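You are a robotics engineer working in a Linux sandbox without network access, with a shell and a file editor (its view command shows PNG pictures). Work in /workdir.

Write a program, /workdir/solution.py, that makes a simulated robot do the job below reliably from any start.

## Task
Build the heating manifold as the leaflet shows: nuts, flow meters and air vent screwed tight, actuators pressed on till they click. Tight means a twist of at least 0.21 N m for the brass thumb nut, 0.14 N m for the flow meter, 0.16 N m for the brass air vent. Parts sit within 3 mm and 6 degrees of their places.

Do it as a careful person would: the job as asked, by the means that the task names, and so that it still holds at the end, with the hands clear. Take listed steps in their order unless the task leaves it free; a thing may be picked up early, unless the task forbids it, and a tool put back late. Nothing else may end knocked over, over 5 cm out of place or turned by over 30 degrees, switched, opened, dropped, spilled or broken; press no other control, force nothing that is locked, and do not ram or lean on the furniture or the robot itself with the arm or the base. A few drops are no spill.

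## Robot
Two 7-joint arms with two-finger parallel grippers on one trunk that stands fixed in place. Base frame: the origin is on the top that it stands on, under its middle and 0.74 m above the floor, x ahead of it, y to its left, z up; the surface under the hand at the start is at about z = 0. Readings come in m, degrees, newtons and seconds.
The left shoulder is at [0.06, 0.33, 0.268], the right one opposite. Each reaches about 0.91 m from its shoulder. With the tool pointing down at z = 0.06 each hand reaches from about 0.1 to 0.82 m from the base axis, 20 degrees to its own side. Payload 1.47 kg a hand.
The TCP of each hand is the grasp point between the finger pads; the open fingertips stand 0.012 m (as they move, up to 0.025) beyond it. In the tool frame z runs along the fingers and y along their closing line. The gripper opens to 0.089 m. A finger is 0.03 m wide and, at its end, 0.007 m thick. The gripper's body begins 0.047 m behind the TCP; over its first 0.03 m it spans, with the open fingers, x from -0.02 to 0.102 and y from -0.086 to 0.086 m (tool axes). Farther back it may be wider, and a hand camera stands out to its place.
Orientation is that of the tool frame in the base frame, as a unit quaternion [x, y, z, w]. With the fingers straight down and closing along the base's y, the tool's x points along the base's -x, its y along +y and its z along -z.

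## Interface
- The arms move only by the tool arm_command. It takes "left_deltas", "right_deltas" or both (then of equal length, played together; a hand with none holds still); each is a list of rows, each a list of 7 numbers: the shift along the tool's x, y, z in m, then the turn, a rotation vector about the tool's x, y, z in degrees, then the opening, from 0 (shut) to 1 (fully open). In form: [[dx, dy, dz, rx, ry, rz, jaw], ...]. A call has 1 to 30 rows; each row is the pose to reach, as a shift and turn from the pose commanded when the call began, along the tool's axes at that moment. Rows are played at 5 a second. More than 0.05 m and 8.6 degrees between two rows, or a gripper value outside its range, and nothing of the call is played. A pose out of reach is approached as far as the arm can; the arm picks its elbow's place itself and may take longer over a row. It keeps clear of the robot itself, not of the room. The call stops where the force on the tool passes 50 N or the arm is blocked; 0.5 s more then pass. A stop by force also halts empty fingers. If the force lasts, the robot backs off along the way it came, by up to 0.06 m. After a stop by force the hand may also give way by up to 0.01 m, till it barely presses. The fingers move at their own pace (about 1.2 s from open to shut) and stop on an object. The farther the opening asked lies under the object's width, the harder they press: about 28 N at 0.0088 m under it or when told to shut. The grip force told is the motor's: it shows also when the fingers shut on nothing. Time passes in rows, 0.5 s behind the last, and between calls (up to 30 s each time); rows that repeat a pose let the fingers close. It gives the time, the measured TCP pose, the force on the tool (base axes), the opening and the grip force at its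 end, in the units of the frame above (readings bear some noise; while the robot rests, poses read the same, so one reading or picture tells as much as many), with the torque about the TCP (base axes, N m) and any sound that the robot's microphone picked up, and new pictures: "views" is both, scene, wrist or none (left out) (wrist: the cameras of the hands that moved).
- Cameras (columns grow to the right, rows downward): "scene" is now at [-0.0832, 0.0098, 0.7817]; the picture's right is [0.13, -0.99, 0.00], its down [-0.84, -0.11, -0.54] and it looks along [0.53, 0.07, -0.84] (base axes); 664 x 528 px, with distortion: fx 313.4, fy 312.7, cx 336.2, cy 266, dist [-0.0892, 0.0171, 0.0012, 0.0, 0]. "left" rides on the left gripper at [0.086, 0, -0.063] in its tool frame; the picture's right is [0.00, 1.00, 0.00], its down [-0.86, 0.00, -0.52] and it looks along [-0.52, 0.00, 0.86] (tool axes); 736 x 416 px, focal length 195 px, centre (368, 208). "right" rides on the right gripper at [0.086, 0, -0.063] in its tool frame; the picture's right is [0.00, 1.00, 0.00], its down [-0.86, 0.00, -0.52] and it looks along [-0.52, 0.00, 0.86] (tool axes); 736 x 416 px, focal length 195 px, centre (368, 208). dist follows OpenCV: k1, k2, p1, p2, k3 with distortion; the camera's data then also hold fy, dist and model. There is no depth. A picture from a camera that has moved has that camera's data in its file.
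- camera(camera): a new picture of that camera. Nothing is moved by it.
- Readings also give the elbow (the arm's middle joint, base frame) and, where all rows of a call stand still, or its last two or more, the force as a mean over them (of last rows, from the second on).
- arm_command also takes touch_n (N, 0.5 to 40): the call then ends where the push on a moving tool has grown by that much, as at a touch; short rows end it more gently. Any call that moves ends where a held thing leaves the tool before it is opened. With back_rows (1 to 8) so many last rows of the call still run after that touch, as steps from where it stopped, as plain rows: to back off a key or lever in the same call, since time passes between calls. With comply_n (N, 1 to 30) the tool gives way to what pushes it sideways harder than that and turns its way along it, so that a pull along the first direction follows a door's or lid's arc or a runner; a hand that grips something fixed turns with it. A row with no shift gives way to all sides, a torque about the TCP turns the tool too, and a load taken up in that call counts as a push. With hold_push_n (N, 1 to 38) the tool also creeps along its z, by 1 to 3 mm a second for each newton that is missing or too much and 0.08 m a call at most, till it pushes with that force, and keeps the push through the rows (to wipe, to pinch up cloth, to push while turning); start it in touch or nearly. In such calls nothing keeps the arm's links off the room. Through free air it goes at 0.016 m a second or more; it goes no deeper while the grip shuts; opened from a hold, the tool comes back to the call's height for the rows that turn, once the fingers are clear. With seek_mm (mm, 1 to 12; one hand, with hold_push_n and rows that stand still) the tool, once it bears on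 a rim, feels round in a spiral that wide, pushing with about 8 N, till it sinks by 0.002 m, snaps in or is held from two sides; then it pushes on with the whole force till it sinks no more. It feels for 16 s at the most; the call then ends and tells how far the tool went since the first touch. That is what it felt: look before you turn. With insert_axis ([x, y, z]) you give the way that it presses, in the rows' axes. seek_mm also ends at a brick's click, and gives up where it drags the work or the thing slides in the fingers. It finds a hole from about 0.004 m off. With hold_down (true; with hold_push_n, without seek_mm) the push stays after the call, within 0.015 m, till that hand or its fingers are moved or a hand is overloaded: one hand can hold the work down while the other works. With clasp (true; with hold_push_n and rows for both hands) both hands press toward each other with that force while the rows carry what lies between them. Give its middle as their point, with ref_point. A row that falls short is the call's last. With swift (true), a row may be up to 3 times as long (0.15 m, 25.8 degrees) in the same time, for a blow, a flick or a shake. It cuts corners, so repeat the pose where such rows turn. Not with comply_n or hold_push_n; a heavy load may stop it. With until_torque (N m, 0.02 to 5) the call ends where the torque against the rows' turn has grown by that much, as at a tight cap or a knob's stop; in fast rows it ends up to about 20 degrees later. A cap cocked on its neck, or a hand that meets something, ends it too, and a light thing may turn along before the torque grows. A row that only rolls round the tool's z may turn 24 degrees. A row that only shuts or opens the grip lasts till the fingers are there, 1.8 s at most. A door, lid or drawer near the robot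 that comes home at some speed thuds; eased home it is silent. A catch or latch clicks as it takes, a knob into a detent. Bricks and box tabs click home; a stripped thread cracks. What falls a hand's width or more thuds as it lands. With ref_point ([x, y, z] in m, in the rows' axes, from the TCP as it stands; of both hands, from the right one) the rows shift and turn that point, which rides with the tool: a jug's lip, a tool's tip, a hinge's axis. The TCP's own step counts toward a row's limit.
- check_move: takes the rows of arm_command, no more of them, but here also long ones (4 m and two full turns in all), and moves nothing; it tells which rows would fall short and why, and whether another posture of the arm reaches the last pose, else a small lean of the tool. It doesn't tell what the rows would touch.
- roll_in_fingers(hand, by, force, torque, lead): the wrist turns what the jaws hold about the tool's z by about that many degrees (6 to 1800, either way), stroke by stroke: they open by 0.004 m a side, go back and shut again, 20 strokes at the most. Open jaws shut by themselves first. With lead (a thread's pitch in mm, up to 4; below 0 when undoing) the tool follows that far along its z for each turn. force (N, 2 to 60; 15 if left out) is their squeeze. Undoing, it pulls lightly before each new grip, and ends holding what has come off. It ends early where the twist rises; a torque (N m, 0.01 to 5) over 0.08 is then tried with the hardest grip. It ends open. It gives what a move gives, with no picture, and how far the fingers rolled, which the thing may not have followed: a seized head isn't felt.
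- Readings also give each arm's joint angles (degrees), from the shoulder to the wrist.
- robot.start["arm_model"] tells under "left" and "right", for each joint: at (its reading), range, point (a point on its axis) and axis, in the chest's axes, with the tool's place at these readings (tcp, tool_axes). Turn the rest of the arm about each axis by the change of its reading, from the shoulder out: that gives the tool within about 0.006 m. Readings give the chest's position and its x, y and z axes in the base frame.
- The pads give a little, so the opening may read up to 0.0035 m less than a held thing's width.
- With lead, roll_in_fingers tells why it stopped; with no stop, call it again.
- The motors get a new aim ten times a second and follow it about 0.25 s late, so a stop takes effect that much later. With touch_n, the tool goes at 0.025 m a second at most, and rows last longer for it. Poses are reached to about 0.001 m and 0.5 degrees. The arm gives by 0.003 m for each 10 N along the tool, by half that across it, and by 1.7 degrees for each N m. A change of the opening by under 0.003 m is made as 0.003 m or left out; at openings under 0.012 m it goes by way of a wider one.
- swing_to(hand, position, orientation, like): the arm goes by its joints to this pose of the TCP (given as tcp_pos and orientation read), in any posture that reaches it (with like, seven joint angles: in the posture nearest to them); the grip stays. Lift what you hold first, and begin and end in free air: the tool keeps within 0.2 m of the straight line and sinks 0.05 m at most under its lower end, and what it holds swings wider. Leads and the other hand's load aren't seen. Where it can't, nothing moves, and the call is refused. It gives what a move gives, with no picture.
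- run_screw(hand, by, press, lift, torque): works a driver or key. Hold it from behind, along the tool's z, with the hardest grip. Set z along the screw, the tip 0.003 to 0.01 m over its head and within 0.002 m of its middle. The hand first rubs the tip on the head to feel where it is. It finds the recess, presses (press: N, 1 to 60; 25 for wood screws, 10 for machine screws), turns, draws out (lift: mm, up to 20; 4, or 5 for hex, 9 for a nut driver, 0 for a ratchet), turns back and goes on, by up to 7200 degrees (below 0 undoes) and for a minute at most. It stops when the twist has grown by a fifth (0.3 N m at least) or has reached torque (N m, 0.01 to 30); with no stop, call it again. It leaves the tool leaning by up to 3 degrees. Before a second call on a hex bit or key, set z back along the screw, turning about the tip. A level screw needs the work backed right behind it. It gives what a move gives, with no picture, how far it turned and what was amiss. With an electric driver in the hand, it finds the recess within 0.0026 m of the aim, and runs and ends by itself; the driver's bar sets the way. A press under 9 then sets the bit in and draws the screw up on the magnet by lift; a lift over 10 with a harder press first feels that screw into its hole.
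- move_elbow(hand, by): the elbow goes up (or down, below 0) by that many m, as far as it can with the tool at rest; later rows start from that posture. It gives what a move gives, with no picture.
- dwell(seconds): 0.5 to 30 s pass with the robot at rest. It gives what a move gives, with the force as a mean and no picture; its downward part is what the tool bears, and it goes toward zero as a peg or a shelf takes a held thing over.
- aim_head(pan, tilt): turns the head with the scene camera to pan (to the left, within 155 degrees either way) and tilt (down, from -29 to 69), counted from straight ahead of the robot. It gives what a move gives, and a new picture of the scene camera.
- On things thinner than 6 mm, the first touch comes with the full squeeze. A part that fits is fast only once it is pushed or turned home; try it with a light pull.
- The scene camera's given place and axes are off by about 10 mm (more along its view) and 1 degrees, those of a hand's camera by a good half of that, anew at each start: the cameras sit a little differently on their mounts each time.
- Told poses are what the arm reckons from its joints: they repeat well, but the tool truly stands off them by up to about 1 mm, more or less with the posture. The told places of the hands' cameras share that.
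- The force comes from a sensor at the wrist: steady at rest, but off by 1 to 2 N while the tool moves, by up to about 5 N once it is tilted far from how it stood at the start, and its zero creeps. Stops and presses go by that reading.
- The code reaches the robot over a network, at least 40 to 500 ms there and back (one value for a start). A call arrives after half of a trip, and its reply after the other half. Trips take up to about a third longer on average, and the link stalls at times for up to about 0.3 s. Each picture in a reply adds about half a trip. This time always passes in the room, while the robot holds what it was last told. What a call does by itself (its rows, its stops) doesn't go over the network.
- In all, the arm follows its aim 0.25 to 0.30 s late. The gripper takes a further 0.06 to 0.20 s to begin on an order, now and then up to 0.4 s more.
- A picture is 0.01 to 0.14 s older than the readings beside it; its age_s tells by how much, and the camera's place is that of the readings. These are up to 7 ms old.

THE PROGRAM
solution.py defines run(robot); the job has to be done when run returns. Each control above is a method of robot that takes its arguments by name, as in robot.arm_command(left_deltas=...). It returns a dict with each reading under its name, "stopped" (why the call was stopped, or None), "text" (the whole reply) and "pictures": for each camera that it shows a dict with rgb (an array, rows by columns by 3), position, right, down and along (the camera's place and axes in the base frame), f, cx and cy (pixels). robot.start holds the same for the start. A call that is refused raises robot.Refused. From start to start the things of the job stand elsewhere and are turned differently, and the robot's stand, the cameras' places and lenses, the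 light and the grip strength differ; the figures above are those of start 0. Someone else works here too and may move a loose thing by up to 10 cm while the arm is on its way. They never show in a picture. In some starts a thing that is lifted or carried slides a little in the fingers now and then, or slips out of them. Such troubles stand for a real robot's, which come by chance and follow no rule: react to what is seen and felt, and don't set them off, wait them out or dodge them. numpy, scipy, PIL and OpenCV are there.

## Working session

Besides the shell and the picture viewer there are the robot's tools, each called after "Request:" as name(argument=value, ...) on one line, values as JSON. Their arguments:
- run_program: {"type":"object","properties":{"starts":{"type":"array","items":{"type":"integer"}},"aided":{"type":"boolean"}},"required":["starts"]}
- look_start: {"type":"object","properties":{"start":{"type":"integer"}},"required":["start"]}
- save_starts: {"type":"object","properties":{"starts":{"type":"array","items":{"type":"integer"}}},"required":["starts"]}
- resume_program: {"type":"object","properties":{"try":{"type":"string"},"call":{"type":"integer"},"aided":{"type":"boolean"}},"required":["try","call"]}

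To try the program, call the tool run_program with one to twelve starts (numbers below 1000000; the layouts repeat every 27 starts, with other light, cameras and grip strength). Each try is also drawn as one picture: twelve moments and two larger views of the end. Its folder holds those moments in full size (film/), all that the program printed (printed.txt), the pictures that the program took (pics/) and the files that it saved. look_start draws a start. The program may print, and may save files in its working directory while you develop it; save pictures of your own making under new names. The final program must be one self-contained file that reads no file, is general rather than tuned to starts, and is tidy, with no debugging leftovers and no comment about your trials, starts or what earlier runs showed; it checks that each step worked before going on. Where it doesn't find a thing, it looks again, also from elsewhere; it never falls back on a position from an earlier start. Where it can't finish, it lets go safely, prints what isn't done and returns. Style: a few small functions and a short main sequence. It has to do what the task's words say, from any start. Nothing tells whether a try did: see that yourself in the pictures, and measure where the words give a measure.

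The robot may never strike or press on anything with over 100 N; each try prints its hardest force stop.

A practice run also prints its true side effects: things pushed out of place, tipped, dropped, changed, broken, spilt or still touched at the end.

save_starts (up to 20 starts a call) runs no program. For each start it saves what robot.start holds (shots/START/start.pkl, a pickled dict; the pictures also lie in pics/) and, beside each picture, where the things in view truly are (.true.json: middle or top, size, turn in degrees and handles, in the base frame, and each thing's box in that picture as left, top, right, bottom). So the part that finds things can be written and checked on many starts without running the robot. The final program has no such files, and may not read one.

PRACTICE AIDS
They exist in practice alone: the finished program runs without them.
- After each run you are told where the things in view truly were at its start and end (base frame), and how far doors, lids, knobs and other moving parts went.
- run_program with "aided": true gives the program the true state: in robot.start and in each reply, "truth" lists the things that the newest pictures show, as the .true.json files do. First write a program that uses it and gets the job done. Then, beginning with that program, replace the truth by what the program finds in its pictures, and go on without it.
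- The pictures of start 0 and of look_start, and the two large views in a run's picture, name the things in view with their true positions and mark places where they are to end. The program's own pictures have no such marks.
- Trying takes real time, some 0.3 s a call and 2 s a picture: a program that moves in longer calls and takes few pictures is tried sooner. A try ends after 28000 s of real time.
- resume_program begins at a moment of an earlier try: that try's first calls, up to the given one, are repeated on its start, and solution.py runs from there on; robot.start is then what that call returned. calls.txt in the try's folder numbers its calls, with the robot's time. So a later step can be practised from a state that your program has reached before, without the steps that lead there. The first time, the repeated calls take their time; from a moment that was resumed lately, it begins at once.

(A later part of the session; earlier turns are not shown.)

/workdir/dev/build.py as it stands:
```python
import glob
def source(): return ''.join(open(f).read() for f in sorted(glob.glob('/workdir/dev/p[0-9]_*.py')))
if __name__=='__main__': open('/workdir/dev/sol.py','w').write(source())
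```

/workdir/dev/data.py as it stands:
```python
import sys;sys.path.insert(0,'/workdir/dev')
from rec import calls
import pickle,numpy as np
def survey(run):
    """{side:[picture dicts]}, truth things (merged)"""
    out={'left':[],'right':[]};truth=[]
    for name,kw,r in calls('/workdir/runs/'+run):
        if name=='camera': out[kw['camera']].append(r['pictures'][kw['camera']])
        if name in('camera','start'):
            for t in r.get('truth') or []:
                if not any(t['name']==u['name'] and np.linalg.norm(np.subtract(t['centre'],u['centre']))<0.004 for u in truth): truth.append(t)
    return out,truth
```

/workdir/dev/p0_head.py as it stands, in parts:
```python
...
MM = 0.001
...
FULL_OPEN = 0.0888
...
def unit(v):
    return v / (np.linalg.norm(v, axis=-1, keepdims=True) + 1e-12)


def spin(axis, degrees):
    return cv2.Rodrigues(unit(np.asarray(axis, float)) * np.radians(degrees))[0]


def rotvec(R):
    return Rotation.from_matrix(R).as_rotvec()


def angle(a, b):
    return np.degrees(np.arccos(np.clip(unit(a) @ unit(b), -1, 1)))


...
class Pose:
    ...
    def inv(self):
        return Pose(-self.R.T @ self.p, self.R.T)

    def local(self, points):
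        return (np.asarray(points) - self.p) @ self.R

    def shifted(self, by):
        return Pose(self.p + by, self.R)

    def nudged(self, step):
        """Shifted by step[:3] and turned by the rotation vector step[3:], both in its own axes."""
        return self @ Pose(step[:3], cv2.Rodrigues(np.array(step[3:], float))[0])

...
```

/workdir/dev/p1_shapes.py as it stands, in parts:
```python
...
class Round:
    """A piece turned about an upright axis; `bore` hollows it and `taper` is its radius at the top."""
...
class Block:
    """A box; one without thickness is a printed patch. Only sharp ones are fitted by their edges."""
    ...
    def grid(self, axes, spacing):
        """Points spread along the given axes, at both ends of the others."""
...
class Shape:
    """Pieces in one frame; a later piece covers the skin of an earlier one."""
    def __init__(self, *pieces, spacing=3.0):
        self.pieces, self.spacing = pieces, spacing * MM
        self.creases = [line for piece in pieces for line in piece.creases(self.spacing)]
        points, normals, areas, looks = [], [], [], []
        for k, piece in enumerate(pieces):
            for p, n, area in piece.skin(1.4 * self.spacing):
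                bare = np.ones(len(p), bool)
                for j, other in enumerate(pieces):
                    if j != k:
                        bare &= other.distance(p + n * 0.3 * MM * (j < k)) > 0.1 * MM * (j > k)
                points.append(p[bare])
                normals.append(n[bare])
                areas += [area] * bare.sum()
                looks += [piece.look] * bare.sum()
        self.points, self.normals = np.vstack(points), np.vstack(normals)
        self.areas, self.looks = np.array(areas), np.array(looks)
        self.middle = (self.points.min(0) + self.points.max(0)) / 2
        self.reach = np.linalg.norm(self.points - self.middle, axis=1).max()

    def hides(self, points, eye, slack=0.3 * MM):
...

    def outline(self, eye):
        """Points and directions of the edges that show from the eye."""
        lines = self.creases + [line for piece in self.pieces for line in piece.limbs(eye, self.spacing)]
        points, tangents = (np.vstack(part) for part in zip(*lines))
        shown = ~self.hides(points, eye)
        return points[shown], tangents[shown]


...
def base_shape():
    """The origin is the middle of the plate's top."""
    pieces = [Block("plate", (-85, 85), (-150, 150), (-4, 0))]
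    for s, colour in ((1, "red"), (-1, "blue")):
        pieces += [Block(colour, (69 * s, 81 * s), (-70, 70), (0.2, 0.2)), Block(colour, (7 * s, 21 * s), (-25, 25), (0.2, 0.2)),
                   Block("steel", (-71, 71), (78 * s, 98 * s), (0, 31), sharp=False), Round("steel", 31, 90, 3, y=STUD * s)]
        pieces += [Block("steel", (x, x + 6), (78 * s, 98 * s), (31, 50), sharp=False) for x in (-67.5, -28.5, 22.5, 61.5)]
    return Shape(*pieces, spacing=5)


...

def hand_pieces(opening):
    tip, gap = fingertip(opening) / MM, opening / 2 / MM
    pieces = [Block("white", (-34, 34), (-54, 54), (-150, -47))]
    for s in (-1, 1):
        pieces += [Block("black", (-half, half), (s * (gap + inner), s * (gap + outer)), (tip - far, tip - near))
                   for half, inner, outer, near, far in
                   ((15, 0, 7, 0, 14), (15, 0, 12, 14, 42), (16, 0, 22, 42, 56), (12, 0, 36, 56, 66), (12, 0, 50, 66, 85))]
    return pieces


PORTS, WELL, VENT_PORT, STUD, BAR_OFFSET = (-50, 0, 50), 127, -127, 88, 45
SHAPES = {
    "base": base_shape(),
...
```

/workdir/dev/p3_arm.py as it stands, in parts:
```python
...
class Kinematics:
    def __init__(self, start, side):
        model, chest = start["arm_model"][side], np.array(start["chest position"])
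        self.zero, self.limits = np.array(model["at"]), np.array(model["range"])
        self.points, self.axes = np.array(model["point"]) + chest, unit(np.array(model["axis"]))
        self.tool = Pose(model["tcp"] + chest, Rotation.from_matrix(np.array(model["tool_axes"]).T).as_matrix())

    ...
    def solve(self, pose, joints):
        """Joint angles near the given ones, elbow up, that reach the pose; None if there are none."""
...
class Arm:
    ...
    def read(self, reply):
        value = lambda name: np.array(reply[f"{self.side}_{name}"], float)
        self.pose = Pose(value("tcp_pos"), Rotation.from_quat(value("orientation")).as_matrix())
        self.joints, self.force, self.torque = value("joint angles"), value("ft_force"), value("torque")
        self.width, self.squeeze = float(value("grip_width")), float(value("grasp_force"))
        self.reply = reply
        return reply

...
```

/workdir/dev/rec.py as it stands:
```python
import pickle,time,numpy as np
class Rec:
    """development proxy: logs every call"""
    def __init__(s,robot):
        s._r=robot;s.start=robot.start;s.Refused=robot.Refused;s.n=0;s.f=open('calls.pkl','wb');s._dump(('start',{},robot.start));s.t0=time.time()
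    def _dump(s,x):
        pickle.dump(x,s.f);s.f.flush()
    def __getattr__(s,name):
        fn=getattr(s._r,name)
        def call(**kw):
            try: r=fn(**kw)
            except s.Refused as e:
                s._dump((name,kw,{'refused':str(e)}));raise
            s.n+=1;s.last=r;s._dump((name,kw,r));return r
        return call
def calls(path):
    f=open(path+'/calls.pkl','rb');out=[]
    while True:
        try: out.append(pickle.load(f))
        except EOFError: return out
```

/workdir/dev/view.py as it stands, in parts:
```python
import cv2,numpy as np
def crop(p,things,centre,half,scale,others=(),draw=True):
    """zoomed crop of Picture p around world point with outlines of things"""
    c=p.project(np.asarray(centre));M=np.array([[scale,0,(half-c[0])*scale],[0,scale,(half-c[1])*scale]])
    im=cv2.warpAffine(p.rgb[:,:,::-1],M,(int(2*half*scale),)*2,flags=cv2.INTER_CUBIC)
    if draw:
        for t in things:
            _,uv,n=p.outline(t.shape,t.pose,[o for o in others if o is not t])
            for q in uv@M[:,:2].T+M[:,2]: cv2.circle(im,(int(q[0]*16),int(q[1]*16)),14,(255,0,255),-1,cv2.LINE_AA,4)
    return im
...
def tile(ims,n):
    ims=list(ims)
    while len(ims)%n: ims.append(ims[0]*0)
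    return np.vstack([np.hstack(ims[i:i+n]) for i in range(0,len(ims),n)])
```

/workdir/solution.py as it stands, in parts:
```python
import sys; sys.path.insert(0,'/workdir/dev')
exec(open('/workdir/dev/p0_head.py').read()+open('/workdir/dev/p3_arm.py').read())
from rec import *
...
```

```bash
cd /workdir; cat > dev/p2_see.py <<'E'


# ---------------------------------------------------------------- pictures

CAMERA = Pose([0.086, 0, -0.063], np.array([[0, 1, 0], [-0.8557, 0, -0.5175], [-0.5175, 0, 0.8557]]).T)
MAT_TINT = np.array([-0.3, 0.21, 0.0])

# Each look is a mixture over log(red / green), log(green / blue) and log(brightness / that of the mat):
# share, three means, three spreads.
LOOKS = {
    "mat": [(0.8, -0.3, 0.21, 0.0, 0.06, 0.05, 0.2), (0.2, -0.25, 0.2, -0.5, 0.1, 0.08, 0.4)],
    "wood": [(0.8, 0.28, 0.47, 0.55, 0.05, 0.08, 0.25), (0.2, 0.28, 0.45, 0.0, 0.08, 0.12, 0.4)],
    "red": [(1.0, 1.0, 0.1, -0.2, 0.35, 0.2, 0.5)],
    "blue": [(1.0, -0.5, -0.5, 0.1, 0.25, 0.2, 0.5)],
    "brass": [(1.0, 0.3, 0.9, 0.1, 0.15, 0.35, 0.7)],
    "white": [(1.0, 0.07, 0.09, 0.9, 0.06, 0.07, 0.35)],
    "grey": [(1.0, 0.03, 0.03, 0.3, 0.07, 0.08, 0.6)],
    "steel": [(1.0, 0.03, 0.03, 0.4, 0.08, 0.1, 0.6)],
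    "black": [(1.0, 0.05, 0.1, -0.7, 0.15, 0.15, 0.45)],
    "clear": [(1.0, 0.05, 0.1, -0.1, 0.2, 0.15, 0.45)],
    "plate": [(1.0, -0.04, -0.07, 0.1, 0.05, 0.05, 0.3)],
}
TINT_LOW, TINT_STEP, TINT_BINS = np.array([-1.2, -1.2, -2.0]), np.array([0.04, 0.04, 0.125]), (80, 80, 32)


def evidence_table():
    """For each tint and look: the log odds of that look against the bare bench. The last row says nothing."""
    tints = TINT_LOW + TINT_STEP * (np.indices(TINT_BINS).reshape(3, -1).T + 0.5)
    odds = {}
    for look, blobs in LOOKS.items():
        odds[look] = 0.004 + sum(share * np.exp(-0.5 * (((tints - blob[:3]) / blob[3:]) ** 2).sum(1)) / np.prod(blob[3:]) / 15.75
                                 for share, *blob in blobs)
    bench = 0.45 * (odds["mat"] + odds["wood"]) + 0.1 * np.mean(list(odds.values()), 0)
    table = np.clip(np.log(np.array(list(odds.values())) / bench), -2.5, 2.0).T
    return np.vstack([table, np.zeros(len(LOOKS))]).astype(np.float32)


EVIDENCE = evidence_table()


def sample(image, uv):
    flat = np.ascontiguousarray(uv.reshape(-1, 2), np.float32)
    count = len(flat)
    flat = np.resize(flat, (count // 1024 + 1, 1024, 2))
    values = cv2.remap(image, flat, None, cv2.INTER_LINEAR, borderMode=cv2.BORDER_REPLICATE)
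    return values.reshape(-1, *image.shape[2:])[:count].reshape(*uv.shape[:-1], *image.shape[2:])


def balanced_tints(rgb):
    """Each pixel's tint, with the colour cast and the exposure taken from the mat."""
    logs = np.log(cv2.GaussianBlur(rgb.astype(np.float32), (0, 0), 0.7) + 4)
    tints = logs @ np.array([[1, 0, 1 / 3], [-1, 1, 1 / 3], [0, -1, 1 / 3]], np.float32)
    mat = tints[(np.abs(tints[..., :2] - MAT_TINT[:2]) < 0.15).all(-1)]
    return tints - (np.median(mat, axis=0) - MAT_TINT if len(mat) > 3000 else [0, 0, 4.25])


class Thing:
    def __init__(self, kind, pose, shape=None):
        self.kind, self.shape, self.pose = kind, shape or SHAPES[kind], pose

    @property
    def middle(self):
        return self.pose(self.shape.middle)

    def hides(self, points, eye, slack=0.3 * MM):
        points, eye = self.pose.local(points), self.pose.local(eye)
        near = np.linalg.norm(np.cross(self.shape.middle - eye, unit(points - eye)), axis=1) < self.shape.reach + 3 * MM
        if near.any():
            near[near] = self.shape.hides(points[near], eye, slack)
        return near


class Picture:
    """A hand camera's picture; `mount` is how the camera truly sits, from where it is told to be."""

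    def __init__(self, data, opening, mount):
        axes = np.array([data["right"], data["down"], data["along"]]).T
        self.told = Pose(data["position"], Rotation.from_matrix(axes).as_matrix())
        self.tool, self.camera = self.told @ CAMERA.inv(), self.told @ mount
        self.focal, self.centre = data["f"], np.array([data["cx"], data["cy"]]) - 0.5
        self.rgb, self.size = data["rgb"], np.array(data["rgb"].shape[1::-1])
        self.tones = np.sqrt(self.rgb.astype(np.float32) / 255)
        bins = ((balanced_tints(self.rgb) - TINT_LOW) / TINT_STEP).astype(int)
        self.tints = np.ravel_multi_index(np.moveaxis(bins, -1, 0), TINT_BINS, mode="clip").astype(np.int32)
        self.hand = Thing("hand", self.tool, hand_shape(round(opening, 3)))

    def project(self, points, camera=None):
        q = (camera or self.camera).local(points)
        return self.centre + self.focal * q[..., :2] / np.maximum(q[..., 2:], 1e-3)

    def rays(self, uv):
        q = (np.asarray(uv) - self.centre) / self.focal
        return unit(np.concatenate([q, np.ones_like(q[..., :1])], -1) @ self.camera.R.T)

    def shows(self, points, others=()):
        """Which points are in the picture and behind neither the hand nor one of the other things."""
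        uv = self.project(points)
        shown = ((uv > 3) & (uv < self.size - 4)).all(-1)
        low = shown & (uv[:, 1] > 215)
        if low.any():
            shown[low] = ~self.hand.hides(points[low], self.camera.p, -MM)
        for other in others:
            shown &= ~other.hides(points, self.camera.p)
        return shown

    def unexplained(self, known):
        """The tints, blanked where the hand or a known thing is seen."""
        uv = np.stack(np.meshgrid(*(np.arange(1.5, side, 4) for side in self.size)), -1)
        shown = self.shows(self.camera.p + self.rays(uv.reshape(-1, 2)), known).reshape(uv.shape[:2])
        return np.where(shown.repeat(4, 0).repeat(4, 1)[:self.size[1], :self.size[0]], self.tints, -1)

    def lookup(self, tints, points):
        u, v = np.moveaxis(np.clip(np.rint(self.project(points)), 0, self.size - 1).astype(int), -1, 0)
        return tints[v, u]

    def outline(self, thing, others=()):
        """The thing's edges that show: their points in its frame, and their places and normals in the picture."""
        points, tangents = thing.shape.outline(thing.pose.local(self.camera.p))
        uv = self.project(thing.pose(points))
        along = self.project(thing.pose(points + tangents * MM)) - uv
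        length = np.linalg.norm(along, axis=1)
        keep = self.shows(thing.pose(points), others) & (length > 0.25 * length.max(initial=0))
        return points[keep], uv[keep], unit(along[keep][:, ::-1] * [1, -1])

    def edges_near(self, uv, normals, span):
        """For each place, how far along its normal the best edge lies, and how clear that edge is (0 to 1)."""
        steps = np.arange(-span - 1, span + 1.01, 0.5)
        lines = uv[:, None] + steps[:, None] * normals[:, None]
        sideways = normals[:, None, ::-1] * [1, -1]
        profile = sum(sample(self.tones, lines + k * sideways) for k in (-1, 0, 1)) / 3
        slope = np.linalg.norm(profile[:, 2:] - profile[:, :-2], axis=-1)
        before, here, after = slope[:, :-2], slope[:, 1:-1], slope[:, 2:]
        merit = (here >= before) * (here > after) * here / (here + 0.06) * np.exp(-(steps[2:-2] / span) ** 2)
        rows, best = np.arange(len(uv)), merit.argmax(1)
        a, b, c = before[rows, best], here[rows, best], after[rows, best]
        offset = steps[2:-2][best] + 0.25 * np.clip((a - c) / (a - 2 * b + c - 1e-9), -1, 1)
        return offset, (merit.max(1, initial=0) > 0) * b * b / (b * b + 0.04 ** 2)

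    def edge_match(self, thing, others, span):
        """The thing's edge points, with the places, normals and clearness of the nearest edges in the picture."""
        points, uv, normals = self.outline(thing, others)
        offset, weight = self.edges_near(uv, normals, span)
        return points, uv + normals * offset[:, None], normals, weight

    def misses(self, match, pose, camera=None):
        points, uv, normals, _ = match
        return ((self.project(pose(points), camera) - uv) * normals).sum(1)

    def colour_match(self, thing, others):
        """The evidence for the thing's colours, summed over the pixels that it covers, and their number."""
        shape, eye = thing.shape, thing.pose.local(self.camera.p)
        way = eye - shape.points
        pixels = shape.areas * (unit(way) * shape.normals).sum(1) * self.focal ** 2 / (way * way).sum(1)
        shown = pixels > 0
        shown[shown] = ~shape.hides(shape.points[shown], eye)
        points = thing.pose(shape.points[shown])
        open_view = self.shows(points, others)
        behind = points + 0.1 * unit(points - self.camera.p)
        own = self.shows(behind, [other for other in others if other.kind in PARTS])
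        looks = [list(LOOKS).index(look) for look in shape.looks[shown]]
        evidence = EVIDENCE[self.lookup(self.tints, points), looks]
        return (pixels[shown] * open_view) @ np.where(own, evidence, np.minimum(evidence, 0)), pixels[shown] @ open_view


# ---------------------------------------------------------------- fitting shapes to pictures

def robust_step(misses, weights, x, leeway, span):
    """One Gauss-Newton step on the misses (pixels); `leeway` is how far each parameter may plausibly be from 0."""
    now = misses(x)
    J = np.stack([(misses(x + step) - now) / 1e-5 for step in np.eye(len(x)) * 1e-5], 1)
    stiffness, step = np.diag(2.0 / np.asarray(leeway, float) ** 2), 0 * x
    for scale in (0.6 * span, 0.3 * span, 0.3 * span, 0.25 * span):
        w = weights / (1 + ((now + J @ step) / scale) ** 2) ** 2
        step = np.linalg.solve(J.T @ (J * w[:, None]) + stiffness, -J.T @ (w * now) - stiffness @ x)
    return x + step


def fit(thing, pictures, others=(), leeway=(0.008, 0.008, 0.004, 0.3, 0.3, 0.3), spans=(4, 3, 3, 2, 2), axes=np.eye(3)):
    """The thing, shifted along and turned about the given axes till its edges lie on those of the pictures."""
    pivot = Pose(thing.middle, axes)
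    seat, x = pivot.inv() @ thing.pose, np.zeros(6)
    for span in spans:
        moved = Thing(thing.kind, pivot.nudged(x) @ seat, thing.shape)
        matches = [(picture, picture.edge_match(moved, others, span)) for picture in pictures]
        misses = lambda y: np.concatenate([picture.misses(match, pivot.nudged(y) @ seat) for picture, match in matches])
        x = robust_step(misses, np.concatenate([match[-1] for _, match in matches]), x, leeway, span)
    return Thing(thing.kind, pivot.nudged(x) @ seat, thing.shape)


def likeness(thing, pictures, others=()):
    """How well the colours (-2.5 to 2) and the edges (0 to 1) of the pictures agree with the thing."""
    evidence, pixels = np.sum([picture.colour_match(thing, others) for picture in pictures], 0)
    hits = []
    for picture in pictures:
        match = picture.edge_match(thing, others, 2)
        hits.append(match[-1] * np.exp(-picture.misses(match, thing.pose) ** 2))
    hits = np.concatenate(hits)
    return evidence / (pixels + 30), hits.sum() / (len(hits) + 5)


def best_views(thing, pictures, others=(), count=3):
    points = thing.pose(thing.shape.points[::len(thing.shape.points) // 20])
    worth = [picture.shows(points, others).mean() / np.linalg.norm(picture.camera.p - thing.middle) ** 3 for picture in pictures]
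    return [pictures[k] for k in np.argsort(worth)[::-1][:count] if worth[k] > 0.15 * max(worth) or worth[k] == max(worth)]


def calibrate(pictures):
    """The camera's mount and the base's pose, from pictures of the base taken from several sides."""
    alone = []
    for picture in pictures:
        guess = Survey([picture], [], (0.2, -0.25), (0.6, 0.25)).candidates("base", 1, lambda p: MAT_TOP)[0]
        alone.append(fit(guess, [picture], leeway=[0.02] * 3 + [0.03] * 3, spans=(6, 4, 3, 2, 2)))
    matches = [(picture, picture.edge_match(base, [], 2)) for picture, base in zip(pictures, alone)]
    base = Pose([*np.mean([thing.pose.p for thing in alone], 0)[:2], PLATE_TOP])
    misses = lambda y: np.concatenate([picture.misses(match, base.nudged(y[6:]), picture.told.nudged(y[:6])) for picture, match in matches])
    weights, x = np.concatenate([match[-1] for _, match in matches]), np.zeros(12)
    for span in (40, 10, 3, 2, 2):
        x = robust_step(misses, weights, x, [0.006] * 3 + [0.01] * 3 + [0.03, 0.03, 1e-4, 1e-4, 1e-4, 0.02], span)
    return Pose().nudged(x[:6]), base.nudged(x[6:]), np.median(np.abs(misses(x)))


# ---------------------------------------------------------------- finding things

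class Survey:
    """The colour evidence of several pictures, gathered on level grids over a patch of the bench."""
    CELL, LEVEL = 3 * MM, 6 * MM

    def __init__(self, pictures, known, low, high):
        self.views = [(picture, picture.unexplained(known)) for picture in pictures]
        self.grid = np.stack(np.meshgrid(*(np.arange(a, b, self.CELL) for a, b in zip(low, high)), 0.0, indexing="ij"), -1)[:, :, 0]
        self.levels = {}

    def level(self, k):
        if k not in self.levels:
            points = self.grid + Z * k * self.LEVEL
            total, weights = np.zeros((*points.shape[:2], len(LOOKS)), np.float32), 1.0
            for picture, tints in self.views:
                seen, way = picture.lookup(tints, points), picture.camera.p - points
                weight = ((seen >= 0) * way[..., 2] ** 2 / (way * way).sum(-1) ** 2.5).astype(np.float32)[..., None]
                total, weights = total + weight * EVIDENCE[seen], weights + weight
            self.levels[k] = np.ascontiguousarray(np.moveaxis(total / weights, -1, 0))
        return self.levels[k]

    def scores(self, shape, pose):
        """For each cell, the evidence for the shape's upper side if the pose is shifted there."""
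        points, shares, looks = shape.upper_side(pose)
        cells = np.c_[np.rint(points / [self.CELL, self.CELL, self.LEVEL]).astype(int), [list(LOOKS).index(look) for look in looks]]
        cells, which = np.unique(cells, axis=0, return_inverse=True)
        rows, columns = self.grid.shape[:2]
        total = np.zeros((rows, columns), np.float32)
        for (i, j, k, look), share in zip(cells, np.bincount(which.ravel(), shares).astype(np.float32)):
            if abs(i) < rows and abs(j) < columns:
                total[max(-i, 0):rows - max(i, 0), max(-j, 0):columns - max(j, 0)] += \
                    share * self.level(k)[look, max(i, 0):rows + min(i, 0), max(j, 0):columns + min(j, 0)]
        return total

    def candidates(self, kind, count, ground):
        """The likeliest places of a thing of this kind, in each of the ways it can rest."""
        shape, found = SHAPES[kind], []
        floor = ground(self.grid) + 0 * self.grid[..., 0]
        for rest, headings in RESTS[kind]:
            best, poses = np.full(floor.shape, -9.0), {}
            choice = np.zeros(floor.shape, int)
            for n, (heading, z) in enumerate((heading, z) for heading in headings for z in np.unique(floor)):
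                R = spin(Z, heading) @ rest
                poses[n] = Pose(Z * (z - (shape.corners @ R[2]).min()) - R @ shape.middle * [1, 1, 0], R)
                scores = np.where(floor == z, self.scores(shape, poses[n]), -9.0)
                choice[scores > best], best = n, np.maximum(best, scores)
            peaks = np.argwhere((best == cv2.dilate(best, np.ones((5, 5)))) & (best > 0))
            for i, j in sorted(peaks, key=lambda cell: -best[tuple(cell)])[:count]:
                found.append((best[i, j], Thing(kind, poses[choice[i, j]].shifted(self.grid[i, j]))))
        return [thing for _, thing in sorted(found, key=lambda item: -item[0])]
E
python - <<'E'
import re
s=open('/workdir/dev/p1_shapes.py').read()
s=s.replace('''        self.middle = (self.points.min(0) + self.points.max(0)) / 2
        self.reach = np.linalg.norm(self.points - self.middle, axis=1).max()
''','''        self.corners = np.vstack([self.points] + [p for p, _ in self.creases])
        self.middle = (self.corners.min(0) + self.corners.max(0)) / 2
        self.reach = np.linalg.norm(self.corners - self.middle, axis=1).max()
''')
s=s.replace('''    def outline(self, eye):
''','''    def upper_side(self, pose):
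        """The skin that shows from above in this pose: its points, their shares of it, and their looks."""
        shares = self.areas * (self.normals @ pose.R[2])
        shown = (shares > 0.3 * self.areas) & ~self.hides(self.points, pose.local(Z))
        return pose(self.points[shown]), shares[shown] / shares[shown].sum(), self.looks[shown]

    def outline(self, eye):
''')
s=s.replace('''def hand_pieces(opening):''','''@functools.cache
def hand_shape(opening):''').replace('''(12, 0, 50, 66, 85))]
    return pieces''','''(12, 0, 50, 66, 85))]
    return Shape(*pieces, spacing=6)''')
s=s.replace('(-4, 0))]','(-6, 0))]')
s=s.replace('''SHAPES = {''','''MAT_TOP, PLATE_TOP = 0.009, 0.015
SHAPES = {''')
s+='''PARTS = {"red bar": 1, "blue bar": 1, "strap": 2, "nut": 2, "meter": 3, "collar": 3, "vent": 1, "actuator": 3,
         "red thermometer": 1, "blue thermometer": 1}

# The ways in which a thing can rest, each with the headings that look different.
UPRIGHT, AROUND = (np.eye(3), [0]), range(0, 360, 20)
RESTS = {"base": [UPRIGHT], "strap": [(np.eye(3), range(0, 180, 6))],
         "nut": [UPRIGHT, (spin(Y, 35), AROUND[::2])], "collar": [UPRIGHT, (spin(Y, 35), AROUND[::2])],
         "meter": [UPRIGHT, (spin(Y, 97), AROUND)], "vent": [UPRIGHT, (spin(Y, 90), AROUND)],
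         "actuator": [UPRIGHT, (spin(Y, 90), AROUND)]}
for colour in ("red", "blue"):
    RESTS[colour + " bar"] = [(spin(X, roll), range(0, 360, 5)) for roll in (0, 90, -90)]
    RESTS[colour + " thermometer"] = [UPRIGHT, (spin(Y, 53), AROUND[::2]), (spin(Y, 180), [0])]
'''
open('/workdir/dev/p1_shapes.py','w').write(s)
s=open('/workdir/dev/p0_head.py').read()
s=s.replace('import cv2\n','import functools\n\nimport cv2\n',1)
open('/workdir/dev/p0_head.py','w').write(s)
E
sed -i 's/p.outline(t.shape,t.pose,/p.outline(t,/' dev/view.py
cat > tmp/cal2.py <<'E'
import sys,time;sys.path.insert(0,'dev')
t0=time.time()
import build;exec(build.source())
from data import *;from view import *
print(time.time()-t0)
out={}
for run in ['009_start3','009_start5','009_start6','009_start15']:
    S,T=survey(run)
    for side in S:
        t0=time.time()
        ps=[Picture(d,FULL_OPEN,Pose()) for d in S[side][:4]]
        mount,base,med=calibrate(ps)
        out[run,side]=(mount.p,mount.R,base.p,base.R)
        print(run,side,'mount',np.round(CAMERA.R@mount.p*1000,1),np.round(np.degrees(rotvec(mount.R)),2),'base',np.round(base.p*1000,1),np.degrees(rotvec(base.R)[2]).round(2),'med',med.round(2),round(time.time()-t0,1))
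pickle.dump(out,open('tmp/cal.pkl','wb'))
E
python tmp/cal2.py
```

```text
0.6650869846343994
009_start3 left mount [ 2.2 -2.9  4.7] [ 0.09 -0.19  0.25] base [357.4  50.7  15. ] -0.07 med 0.39 0.4
009_start3 right mount [-5.7  8.6  0.1] [-0.2  -0.22  0.12] base [357.6  50.7  15. ] 0.19 med 0.38 0.3
009_start5 left mount [ 8.3 -4.1 -1.6] [0.2  0.44 0.14] base [408.4  49.4  15. ] 0.08 med 0.34 0.3
009_start5 right mount [ 2.7  3.5 -0.7] [-0.23  0.39  0.11] base [407.5  50.   15. ] 0.43 med 0.33 0.3
009_start6 left mount [  3.1  -8.7 -10.2] [0.09 0.1  0.31] base [409.1 -50.1  15. ] 0.29 med 0.31 0.3
009_start6 right mount [ 0.5  1.9 -1.1] [-0.38 -0.37 -0.63] base [407.3 -52.   15. ] -0.49 med 0.33 0.4
009_start15 left mount [-3.1 -3.1  2.3] [-0.19 -0.32 -0.2 ] base [407.5  51.   15. ] 0.03 med 0.37 0.4
009_start15 right mount [ 3.8  2.1 -0.5] [-0.   -0.13 -0.18] base [407.8  50.   15. ] -0.11 med 0.36 0.4
```

```bash
cd /workdir; cat >> dev/p2_see.py <<'E'

    def mat(self):
        """The mat's lower and upper corner."""
        green = cv2.morphologyEx((self.level(1.5)[0] > 0).astype(np.uint8), cv2.MORPH_OPEN, np.ones((3, 3)))
        rows, columns = (np.nonzero(green.sum(k) > 0.2 * green.sum(k).max())[0] for k in (1, 0))
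        return self.grid[rows[0], columns[0], :2] - self.CELL / 2, self.grid[rows[-1], columns[-1], :2] + self.CELL / 2


def merit(thing, pictures, others):
    colour, edges = likeness(thing, pictures, others)
    return (colour + 3 * edges - 1.5) * thing.shape.areas.sum() ** 0.5


def find(wanted, pictures, known, low, high, ground):
    """The best explanation of the patch's pictures by at most so many things of each kind."""
    survey, trials, found = Survey(pictures, known, low, high), [], []
    for kind, count in wanted.items():
        for guess in survey.candidates(kind, 2 * count + 2, ground):
            views = best_views(guess, pictures, known)
            thing = fit(guess, views, known)
            trials.append((merit(thing, views, known), thing, views))
    while trials:
        trials.sort(key=lambda trial: trial[0])
        before, thing, views = trials.pop()
        if before < 0:
            break
        now = merit(thing, views, known + found)
        if now < before - 1e-3:
            trials.append((now, thing, views))
        elif sum(other.kind == thing.kind for other in found) < wanted[thing.kind]:
            found.append(thing)
    return found
E
cat >> dev/p1_shapes.py <<'E'
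SHAPES["leaflet"] = Shape(Block("white", (0, 2), (-210, 210), (0, 300)), spacing=15)
SHAPES["robot"] = Shape(Round("black", 0, 750, 40), *(Round("white", 0, top, radius, x=60, y=y) for y in (-330, 330)
                                                      for top, radius in ((12, 64), (330, 50))), spacing=15)
E
cat > tmp/find1.py <<'E'
import sys,time;sys.path.insert(0,'dev')
import build;exec(build.source())
from data import *;from view import *
cal=pickle.load(open('tmp/cal.pkl','rb'))
def load(run):
    S,T=survey(run)
    ps=[Picture(d,FULL_OPEN,Pose(*cal[run,side][:2])) for side in S for d in S[side]]
    base=Pose(*cal[run,'left'][2:])
    known=[Thing('base',base),Thing('leaflet',Pose(base.p+[0.137,0,-0.006],spin(Y,30))),Thing('robot',Pose())]
    return ps,known,T
NAMES={'red flow bar':'red bar','blue return bar':'blue bar','clamp strap':'strap','red lock collar':'collar','brass thumb nut':'nut','flow meter':'meter','brass air vent':'vent','white actuator':'actuator'}
if __name__=='__main__':
  res={}
  for run in sys.argv[1:]:
    ps,known,T=load(run)
    t0=time.time()
    lo,hi=(-0.02,-0.65),(0.68,0.65)
    m=Survey(ps,known,lo,hi).mat();print(run,'mat',np.round(np.array(m)-known[0].pose.p[:2],3).tolist(),time.time()-t0)
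    ground=lambda p:MAT_TOP*((p[...,:2]>m[0])&(p[...,:2]<m[1])).all(-1)
    bars=find({'red bar':1,'blue bar':1},ps,known,lo,hi,ground);print(time.time()-t0)
    rest=find({k:n for k,n in PARTS.items() if 'bar' not in k},ps,known+bars,lo,hi,ground);print(time.time()-t0)
    al=bars+rest;res[run]=[(t.kind,t.pose.p,t.pose.R) for t in al]
    for t in al:
        tr=[u for u in T if NAMES.get(u['name'],u['name'])==t.kind];u=min(tr,key=lambda u:np.linalg.norm(u['centre']-t.middle)) if tr else None
        oth=[o for o in known+al if o is not t]
        print('%-17s'%t.kind,np.round(t.middle*1000).astype(int),'tilt %3d'%angle(t.pose.axis,Z),'col %.2f edge %.2f'%likeness(t,best_views(t,ps,oth),oth),*( ('err',np.round((t.middle-u['centre'])*1000,1),u['tilt']) if u else ()))
    cv2.imwrite('tmp/a.png',tile([crop(best_views(t,ps,known)[0],[t],t.middle,*((40,3) if t.shape.reach<0.05 else (120,1))) for t in al],6))
    pickle.dump(res[run],open('tmp/found_%s.pkl'%run,'wb'))
E
python tmp/find1.py 009_start6
```

```text
009_start6 mat [[-0.2, -0.43], [0.271, 0.431]] 0.6829357147216797
15.263486385345459
22.88206171989441
red bar           [408 285  50] tilt   0 col 1.08 edge 0.56 err [-0.1  0.4 -0.7] 0
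blue bar          [240 219  45] tilt   2 col 0.79 edge 0.40 err [-0.  -1.8 -2.2] 3
actuator          [ 395 -390   30] tilt  90 col 1.78 edge 0.62 err [-0.5 -0.5  0. ] 90
strap             [ 270 -136   16] tilt  11 col 1.56 edge 0.43 err [ 1.5 -1.4 -1.2] 0
actuator          [ 545 -367   32] tilt  93 col 1.69 edge 0.42 err [-2.4 -3.5  1.8] 90
blue thermometer  [ 334 -457   25] tilt   1 col 1.94 edge 0.56 err [-1.9 -0.  -0.1] 0
vent              [ 407 -309   25] tilt  91 col 1.72 edge 0.40 err [-0.3  0.1 -0.4] 90
actuator          [ 546 -429   31] tilt  88 col 1.63 edge 0.31 err [-4.2 -3.6  0.6] 90
nut               [428 150  16] tilt   6 col 1.56 edge 0.61 err [ 0.9  0.9 -0.3] 0
collar            [ 219 -479   16] tilt   1 col 1.77 edge 0.59 err [-1.4  0.4 -0.4] 0
collar            [ 443 -243   16] tilt   3 col 1.83 edge 0.55 err [-1.5 -1.9 -0. ] 0
collar            [ 299 -264   17] tilt   0 col 1.79 edge 0.53 err [-1.5 -0.5  0.7] 0
meter             [ 128 -124   10] tilt  96 col 1.24 edge 0.40 err [ 0.5 -1.9 -0.6] 97
strap             [309 603   7] tilt   4 col 1.91 edge 0.04 err [ 87.5 642.7  -4.6] 4
nut               [ 251 -285   16] tilt   0 col 1.02 edge 0.48 err [-1.3  0.1 -0. ] 0
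meter             [ 8 43 29] tilt   4 col 1.25 edge 0.23 err [-120.2  165.4   18.2] 97
meter             [ 22 -43  32] tilt   1 col 1.21 edge 0.13 err [-105.9   79.1   20.6] 97
```

View /workdir/tmp/a.png

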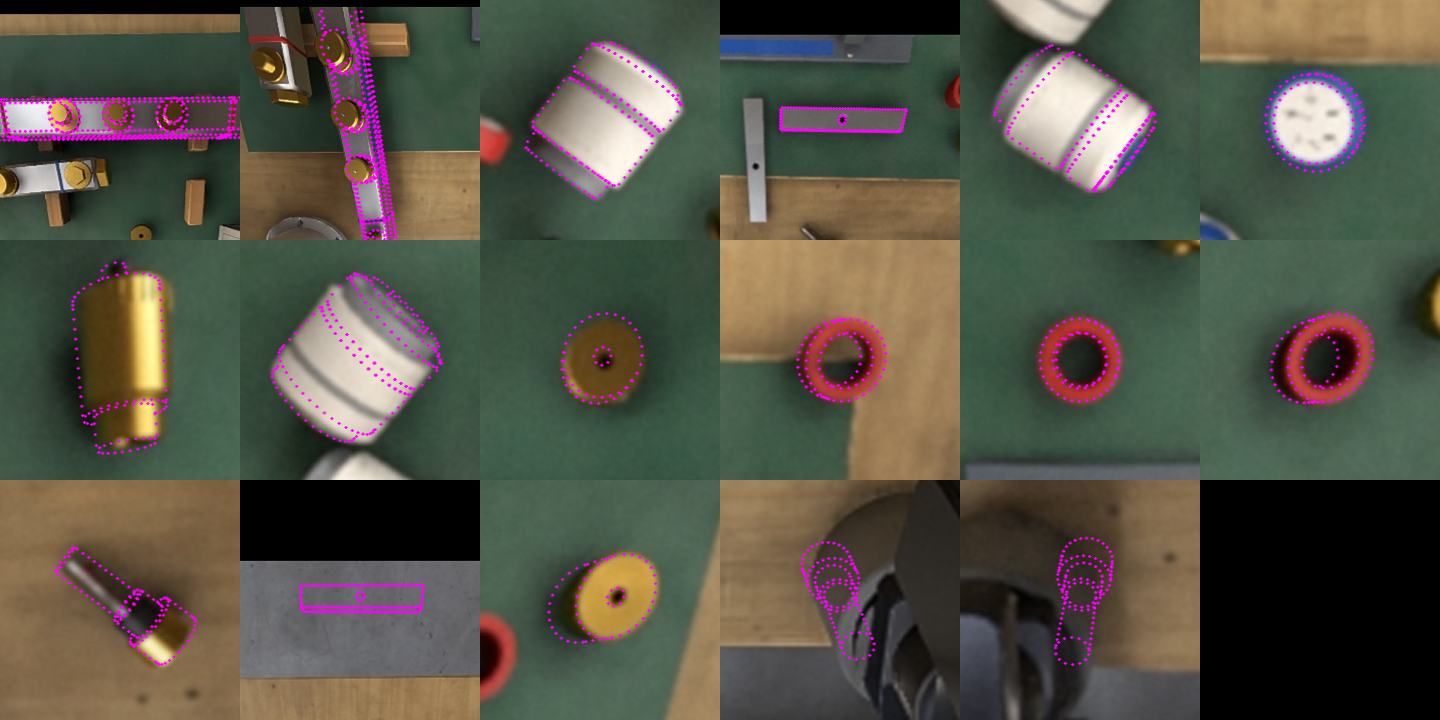

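```bash
cd /workdir; cat dev/geo.py | head -20; cat > tmp/close.py <<'E'
import sys,time;sys.path.insert(0,'dev')
import build;exec(build.source())
from data import *;from view import *
L=pickle.load(open('runs/006_start0/log_cal.pkl','rb'))
def pics(tag):
    out=[]
    for d in L:
        if d['tag']==tag:
            d=dict(d)
            if d['cx']%1: d['cx']+=.5;d['cy']+=.5
            out.append(Picture(d,FULL_OPEN,Pose()))
    return out
if __name__=='__main__':
    import collections;print(collections.Counter((d['tag'],d['side']) for d in L),L[0]['cx'])
    S0=pickle.load(open('shots/0/start.pkl','rb'))
    import json
    ims=[];res={}
    for tag,kind,c in [('nut','nut',(.209,-.198)),('meter','meter',(.365,-.143)),('act','actuator',(.334,-.208)),('thermo','red thermometer',(.358,-.29)),('vent','vent',(.248,-.394)),('collar','collar',(.417,-.375))]:
        ps=pics(tag);c=np.array(c)
        cs=Survey(ps,[],c-.06,c+.06).candidates(kind,2,lambda p:MAT_TOP)
        ts=[fit(t,ps,spans=(8,6,4,3,2,2)) for t in cs if np.linalg.norm(t.middle[:2]-c)<.012]
        t=max(ts,key=lambda t:merit(t,ps,[]));res[tag]=(kind,t.pose.p,t.pose.R)
        print(tag,len(ps),np.round(t.middle*1000,1),angle(t.pose.axis,Z).round(1),likeness(t,ps))
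        ims+=[crop(p,[t],t.middle,50,3.5) for p in (ps*2)[:4]]
    pickle.dump(res,open('tmp/close.pkl','wb'))
    cv2.imwrite('tmp/a.png',tile(ims,4))
E
python tmp/close.py
```

```text
import numpy as np, json, cv2
def load(f):
    c=json.load(open(f+'.json'));c={k:(np.array(v) if isinstance(v,list) else v) for k,v in c.items()}
    c['rgb']=cv2.imread(f+'.png')[:,:,::-1].copy();return c
def ray(c,u,v):
    d=c['right']*(u-c['cx'])/c['f']+c['down']*(v-c['cy'])/c['f']+c['along'];return d/np.linalg.norm(d)
def onz(c,u,v,z):
    d=ray(c,u,v);return c['position']+d*(z-c['position'][2])/d[2]
def proj(c,P):
    d=np.asarray(P)-c['position'];w=d@c['along']
    return np.stack([c['cx']+c['f']*(d@c['right'])/w,c['cy']+c['f']*(d@c['down'])/w],-1)
def tri(obs):
    A=np.zeros((3,3));b=np.zeros(3)
    for c,u,v in obs:
        d=ray(c,u,v);M=np.eye(3)-np.outer(d,d);A+=M;b+=M@c['position']
    return np.linalg.solve(A,b)
Counter({('base', 'left'): 8, ('base', 'right'): 7, ('blue', 'left'): 6, ('red', 'left'): 6, ('strap', 'right'): 3, ('nut', 'right'): 3, ('meter', 'right'): 3, ('act', 'right'): 3, ('thermo', 'right'): 3, ('vent', 'right'): 3, ('collar', 'right'): 3, ('blueth', 'right'): 3, ('basel', 'left'): 2, ('blueend', 'left'): 1, ('strap', 'left'): 1, ('park', 'left'): 1}) 367.5
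nut 3 [ 209.1 -198.1   15.8] 2.1 (np.float64(0.6472401757910918), np.float64(0.4901494632021128))
meter 3 [ 366.  -142.9   18.5] 96.7 (np.float64(1.0209807534429818), np.float64(0.431856437231406))
act 3 [ 337.2 -208.1   30.5] 90.2 (np.float64(1.5613208845256943), np.float64(0.30118403827376533))
thermo 3 [ 357.8 -290.    24.7] 0.9 (np.float64(1.944609600134401), np.float64(0.7101745671361901))
vent 3 [ 252.3 -394.7   23.2] 90.9 (np.float64(0.9106294123909819), np.float64(0.2939545789163154))
collar 3 [ 416.8 -373.8   15.1] 1.4 (np.float64(1.863978470446169), np.float64(0.5998349077775884))
```

View /workdir/tmp/a.png

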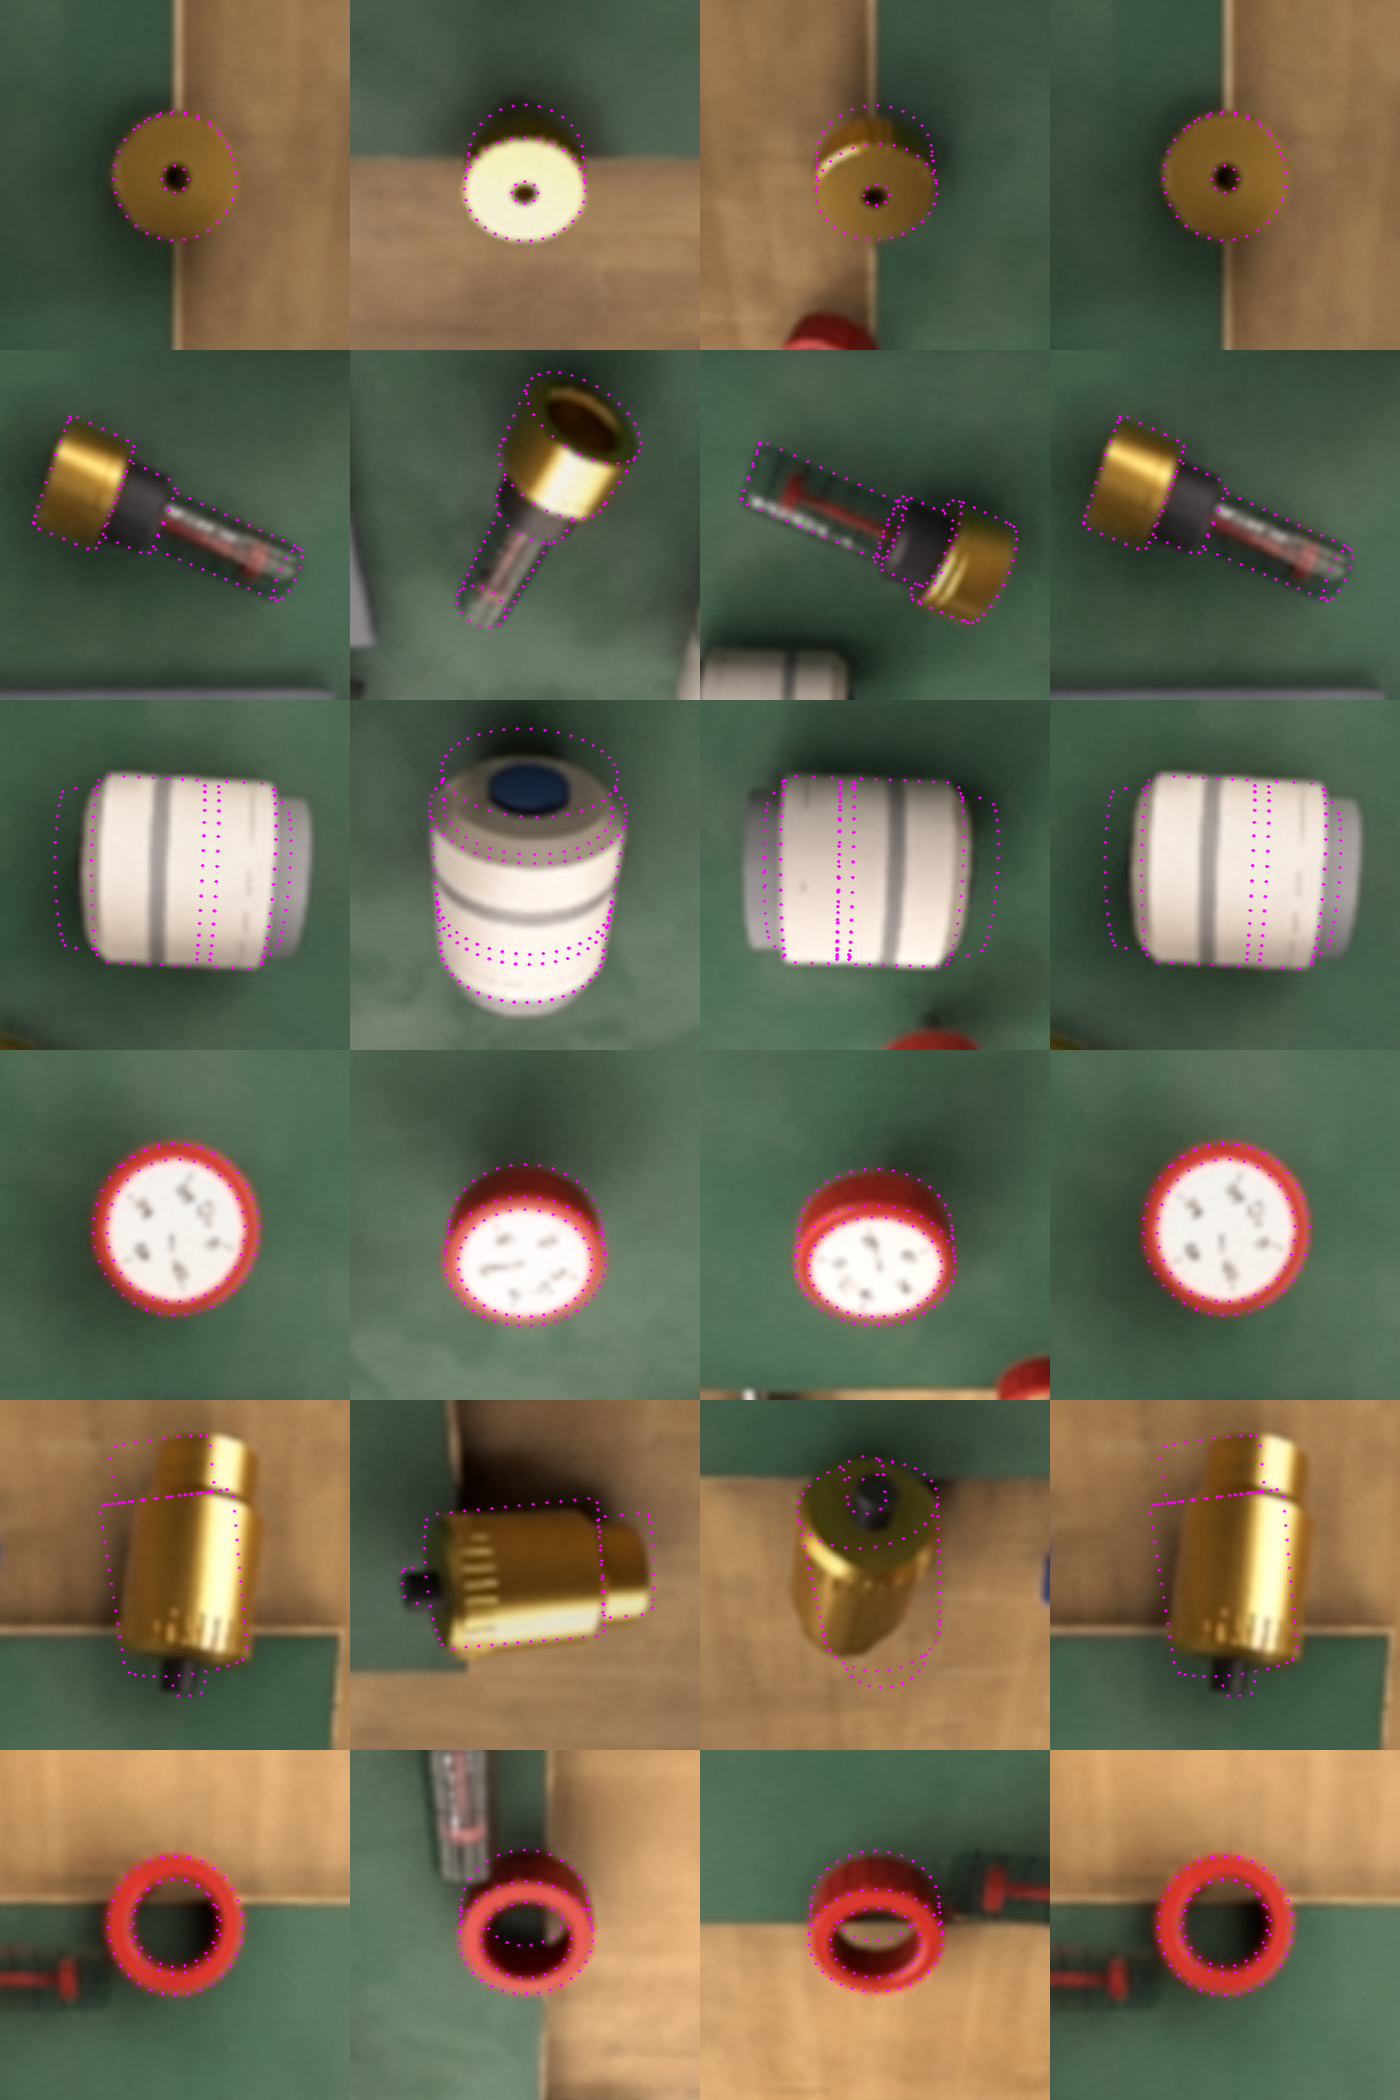

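```bash
cd /workdir; cat > tmp/v2.py <<'E'
import sys;sys.path.insert(0,'dev')
import pickle,cv2,numpy as np,glob
fs=sorted(glob.glob('runs/008_start0/pics/*.png'));print(fs)
ims=[cv2.resize(cv2.imread(f)[170:310,268:468],None,fx=2.4,fy=2.4,interpolation=cv2.INTER_CUBIC) for f in fs if 'right' in f][-9:]
from view import tile
cv2.imwrite('tmp/a.png',tile(ims,3))
E
python tmp/v2.py
```

```text
['runs/008_start0/pics/100_left.png', 'runs/008_start0/pics/134_right.png', 'runs/008_start0/pics/140_right.png', 'runs/008_start0/pics/145_right.png', 'runs/008_start0/pics/155_right.png', 'runs/008_start0/pics/163_right.png', 'runs/008_start0/pics/166_right.png', 'runs/008_start0/pics/169_right.png', 'runs/008_start0/pics/172_right.png', 'runs/008_start0/pics/175_right.png', 'runs/008_start0/pics/176_right.png']
```

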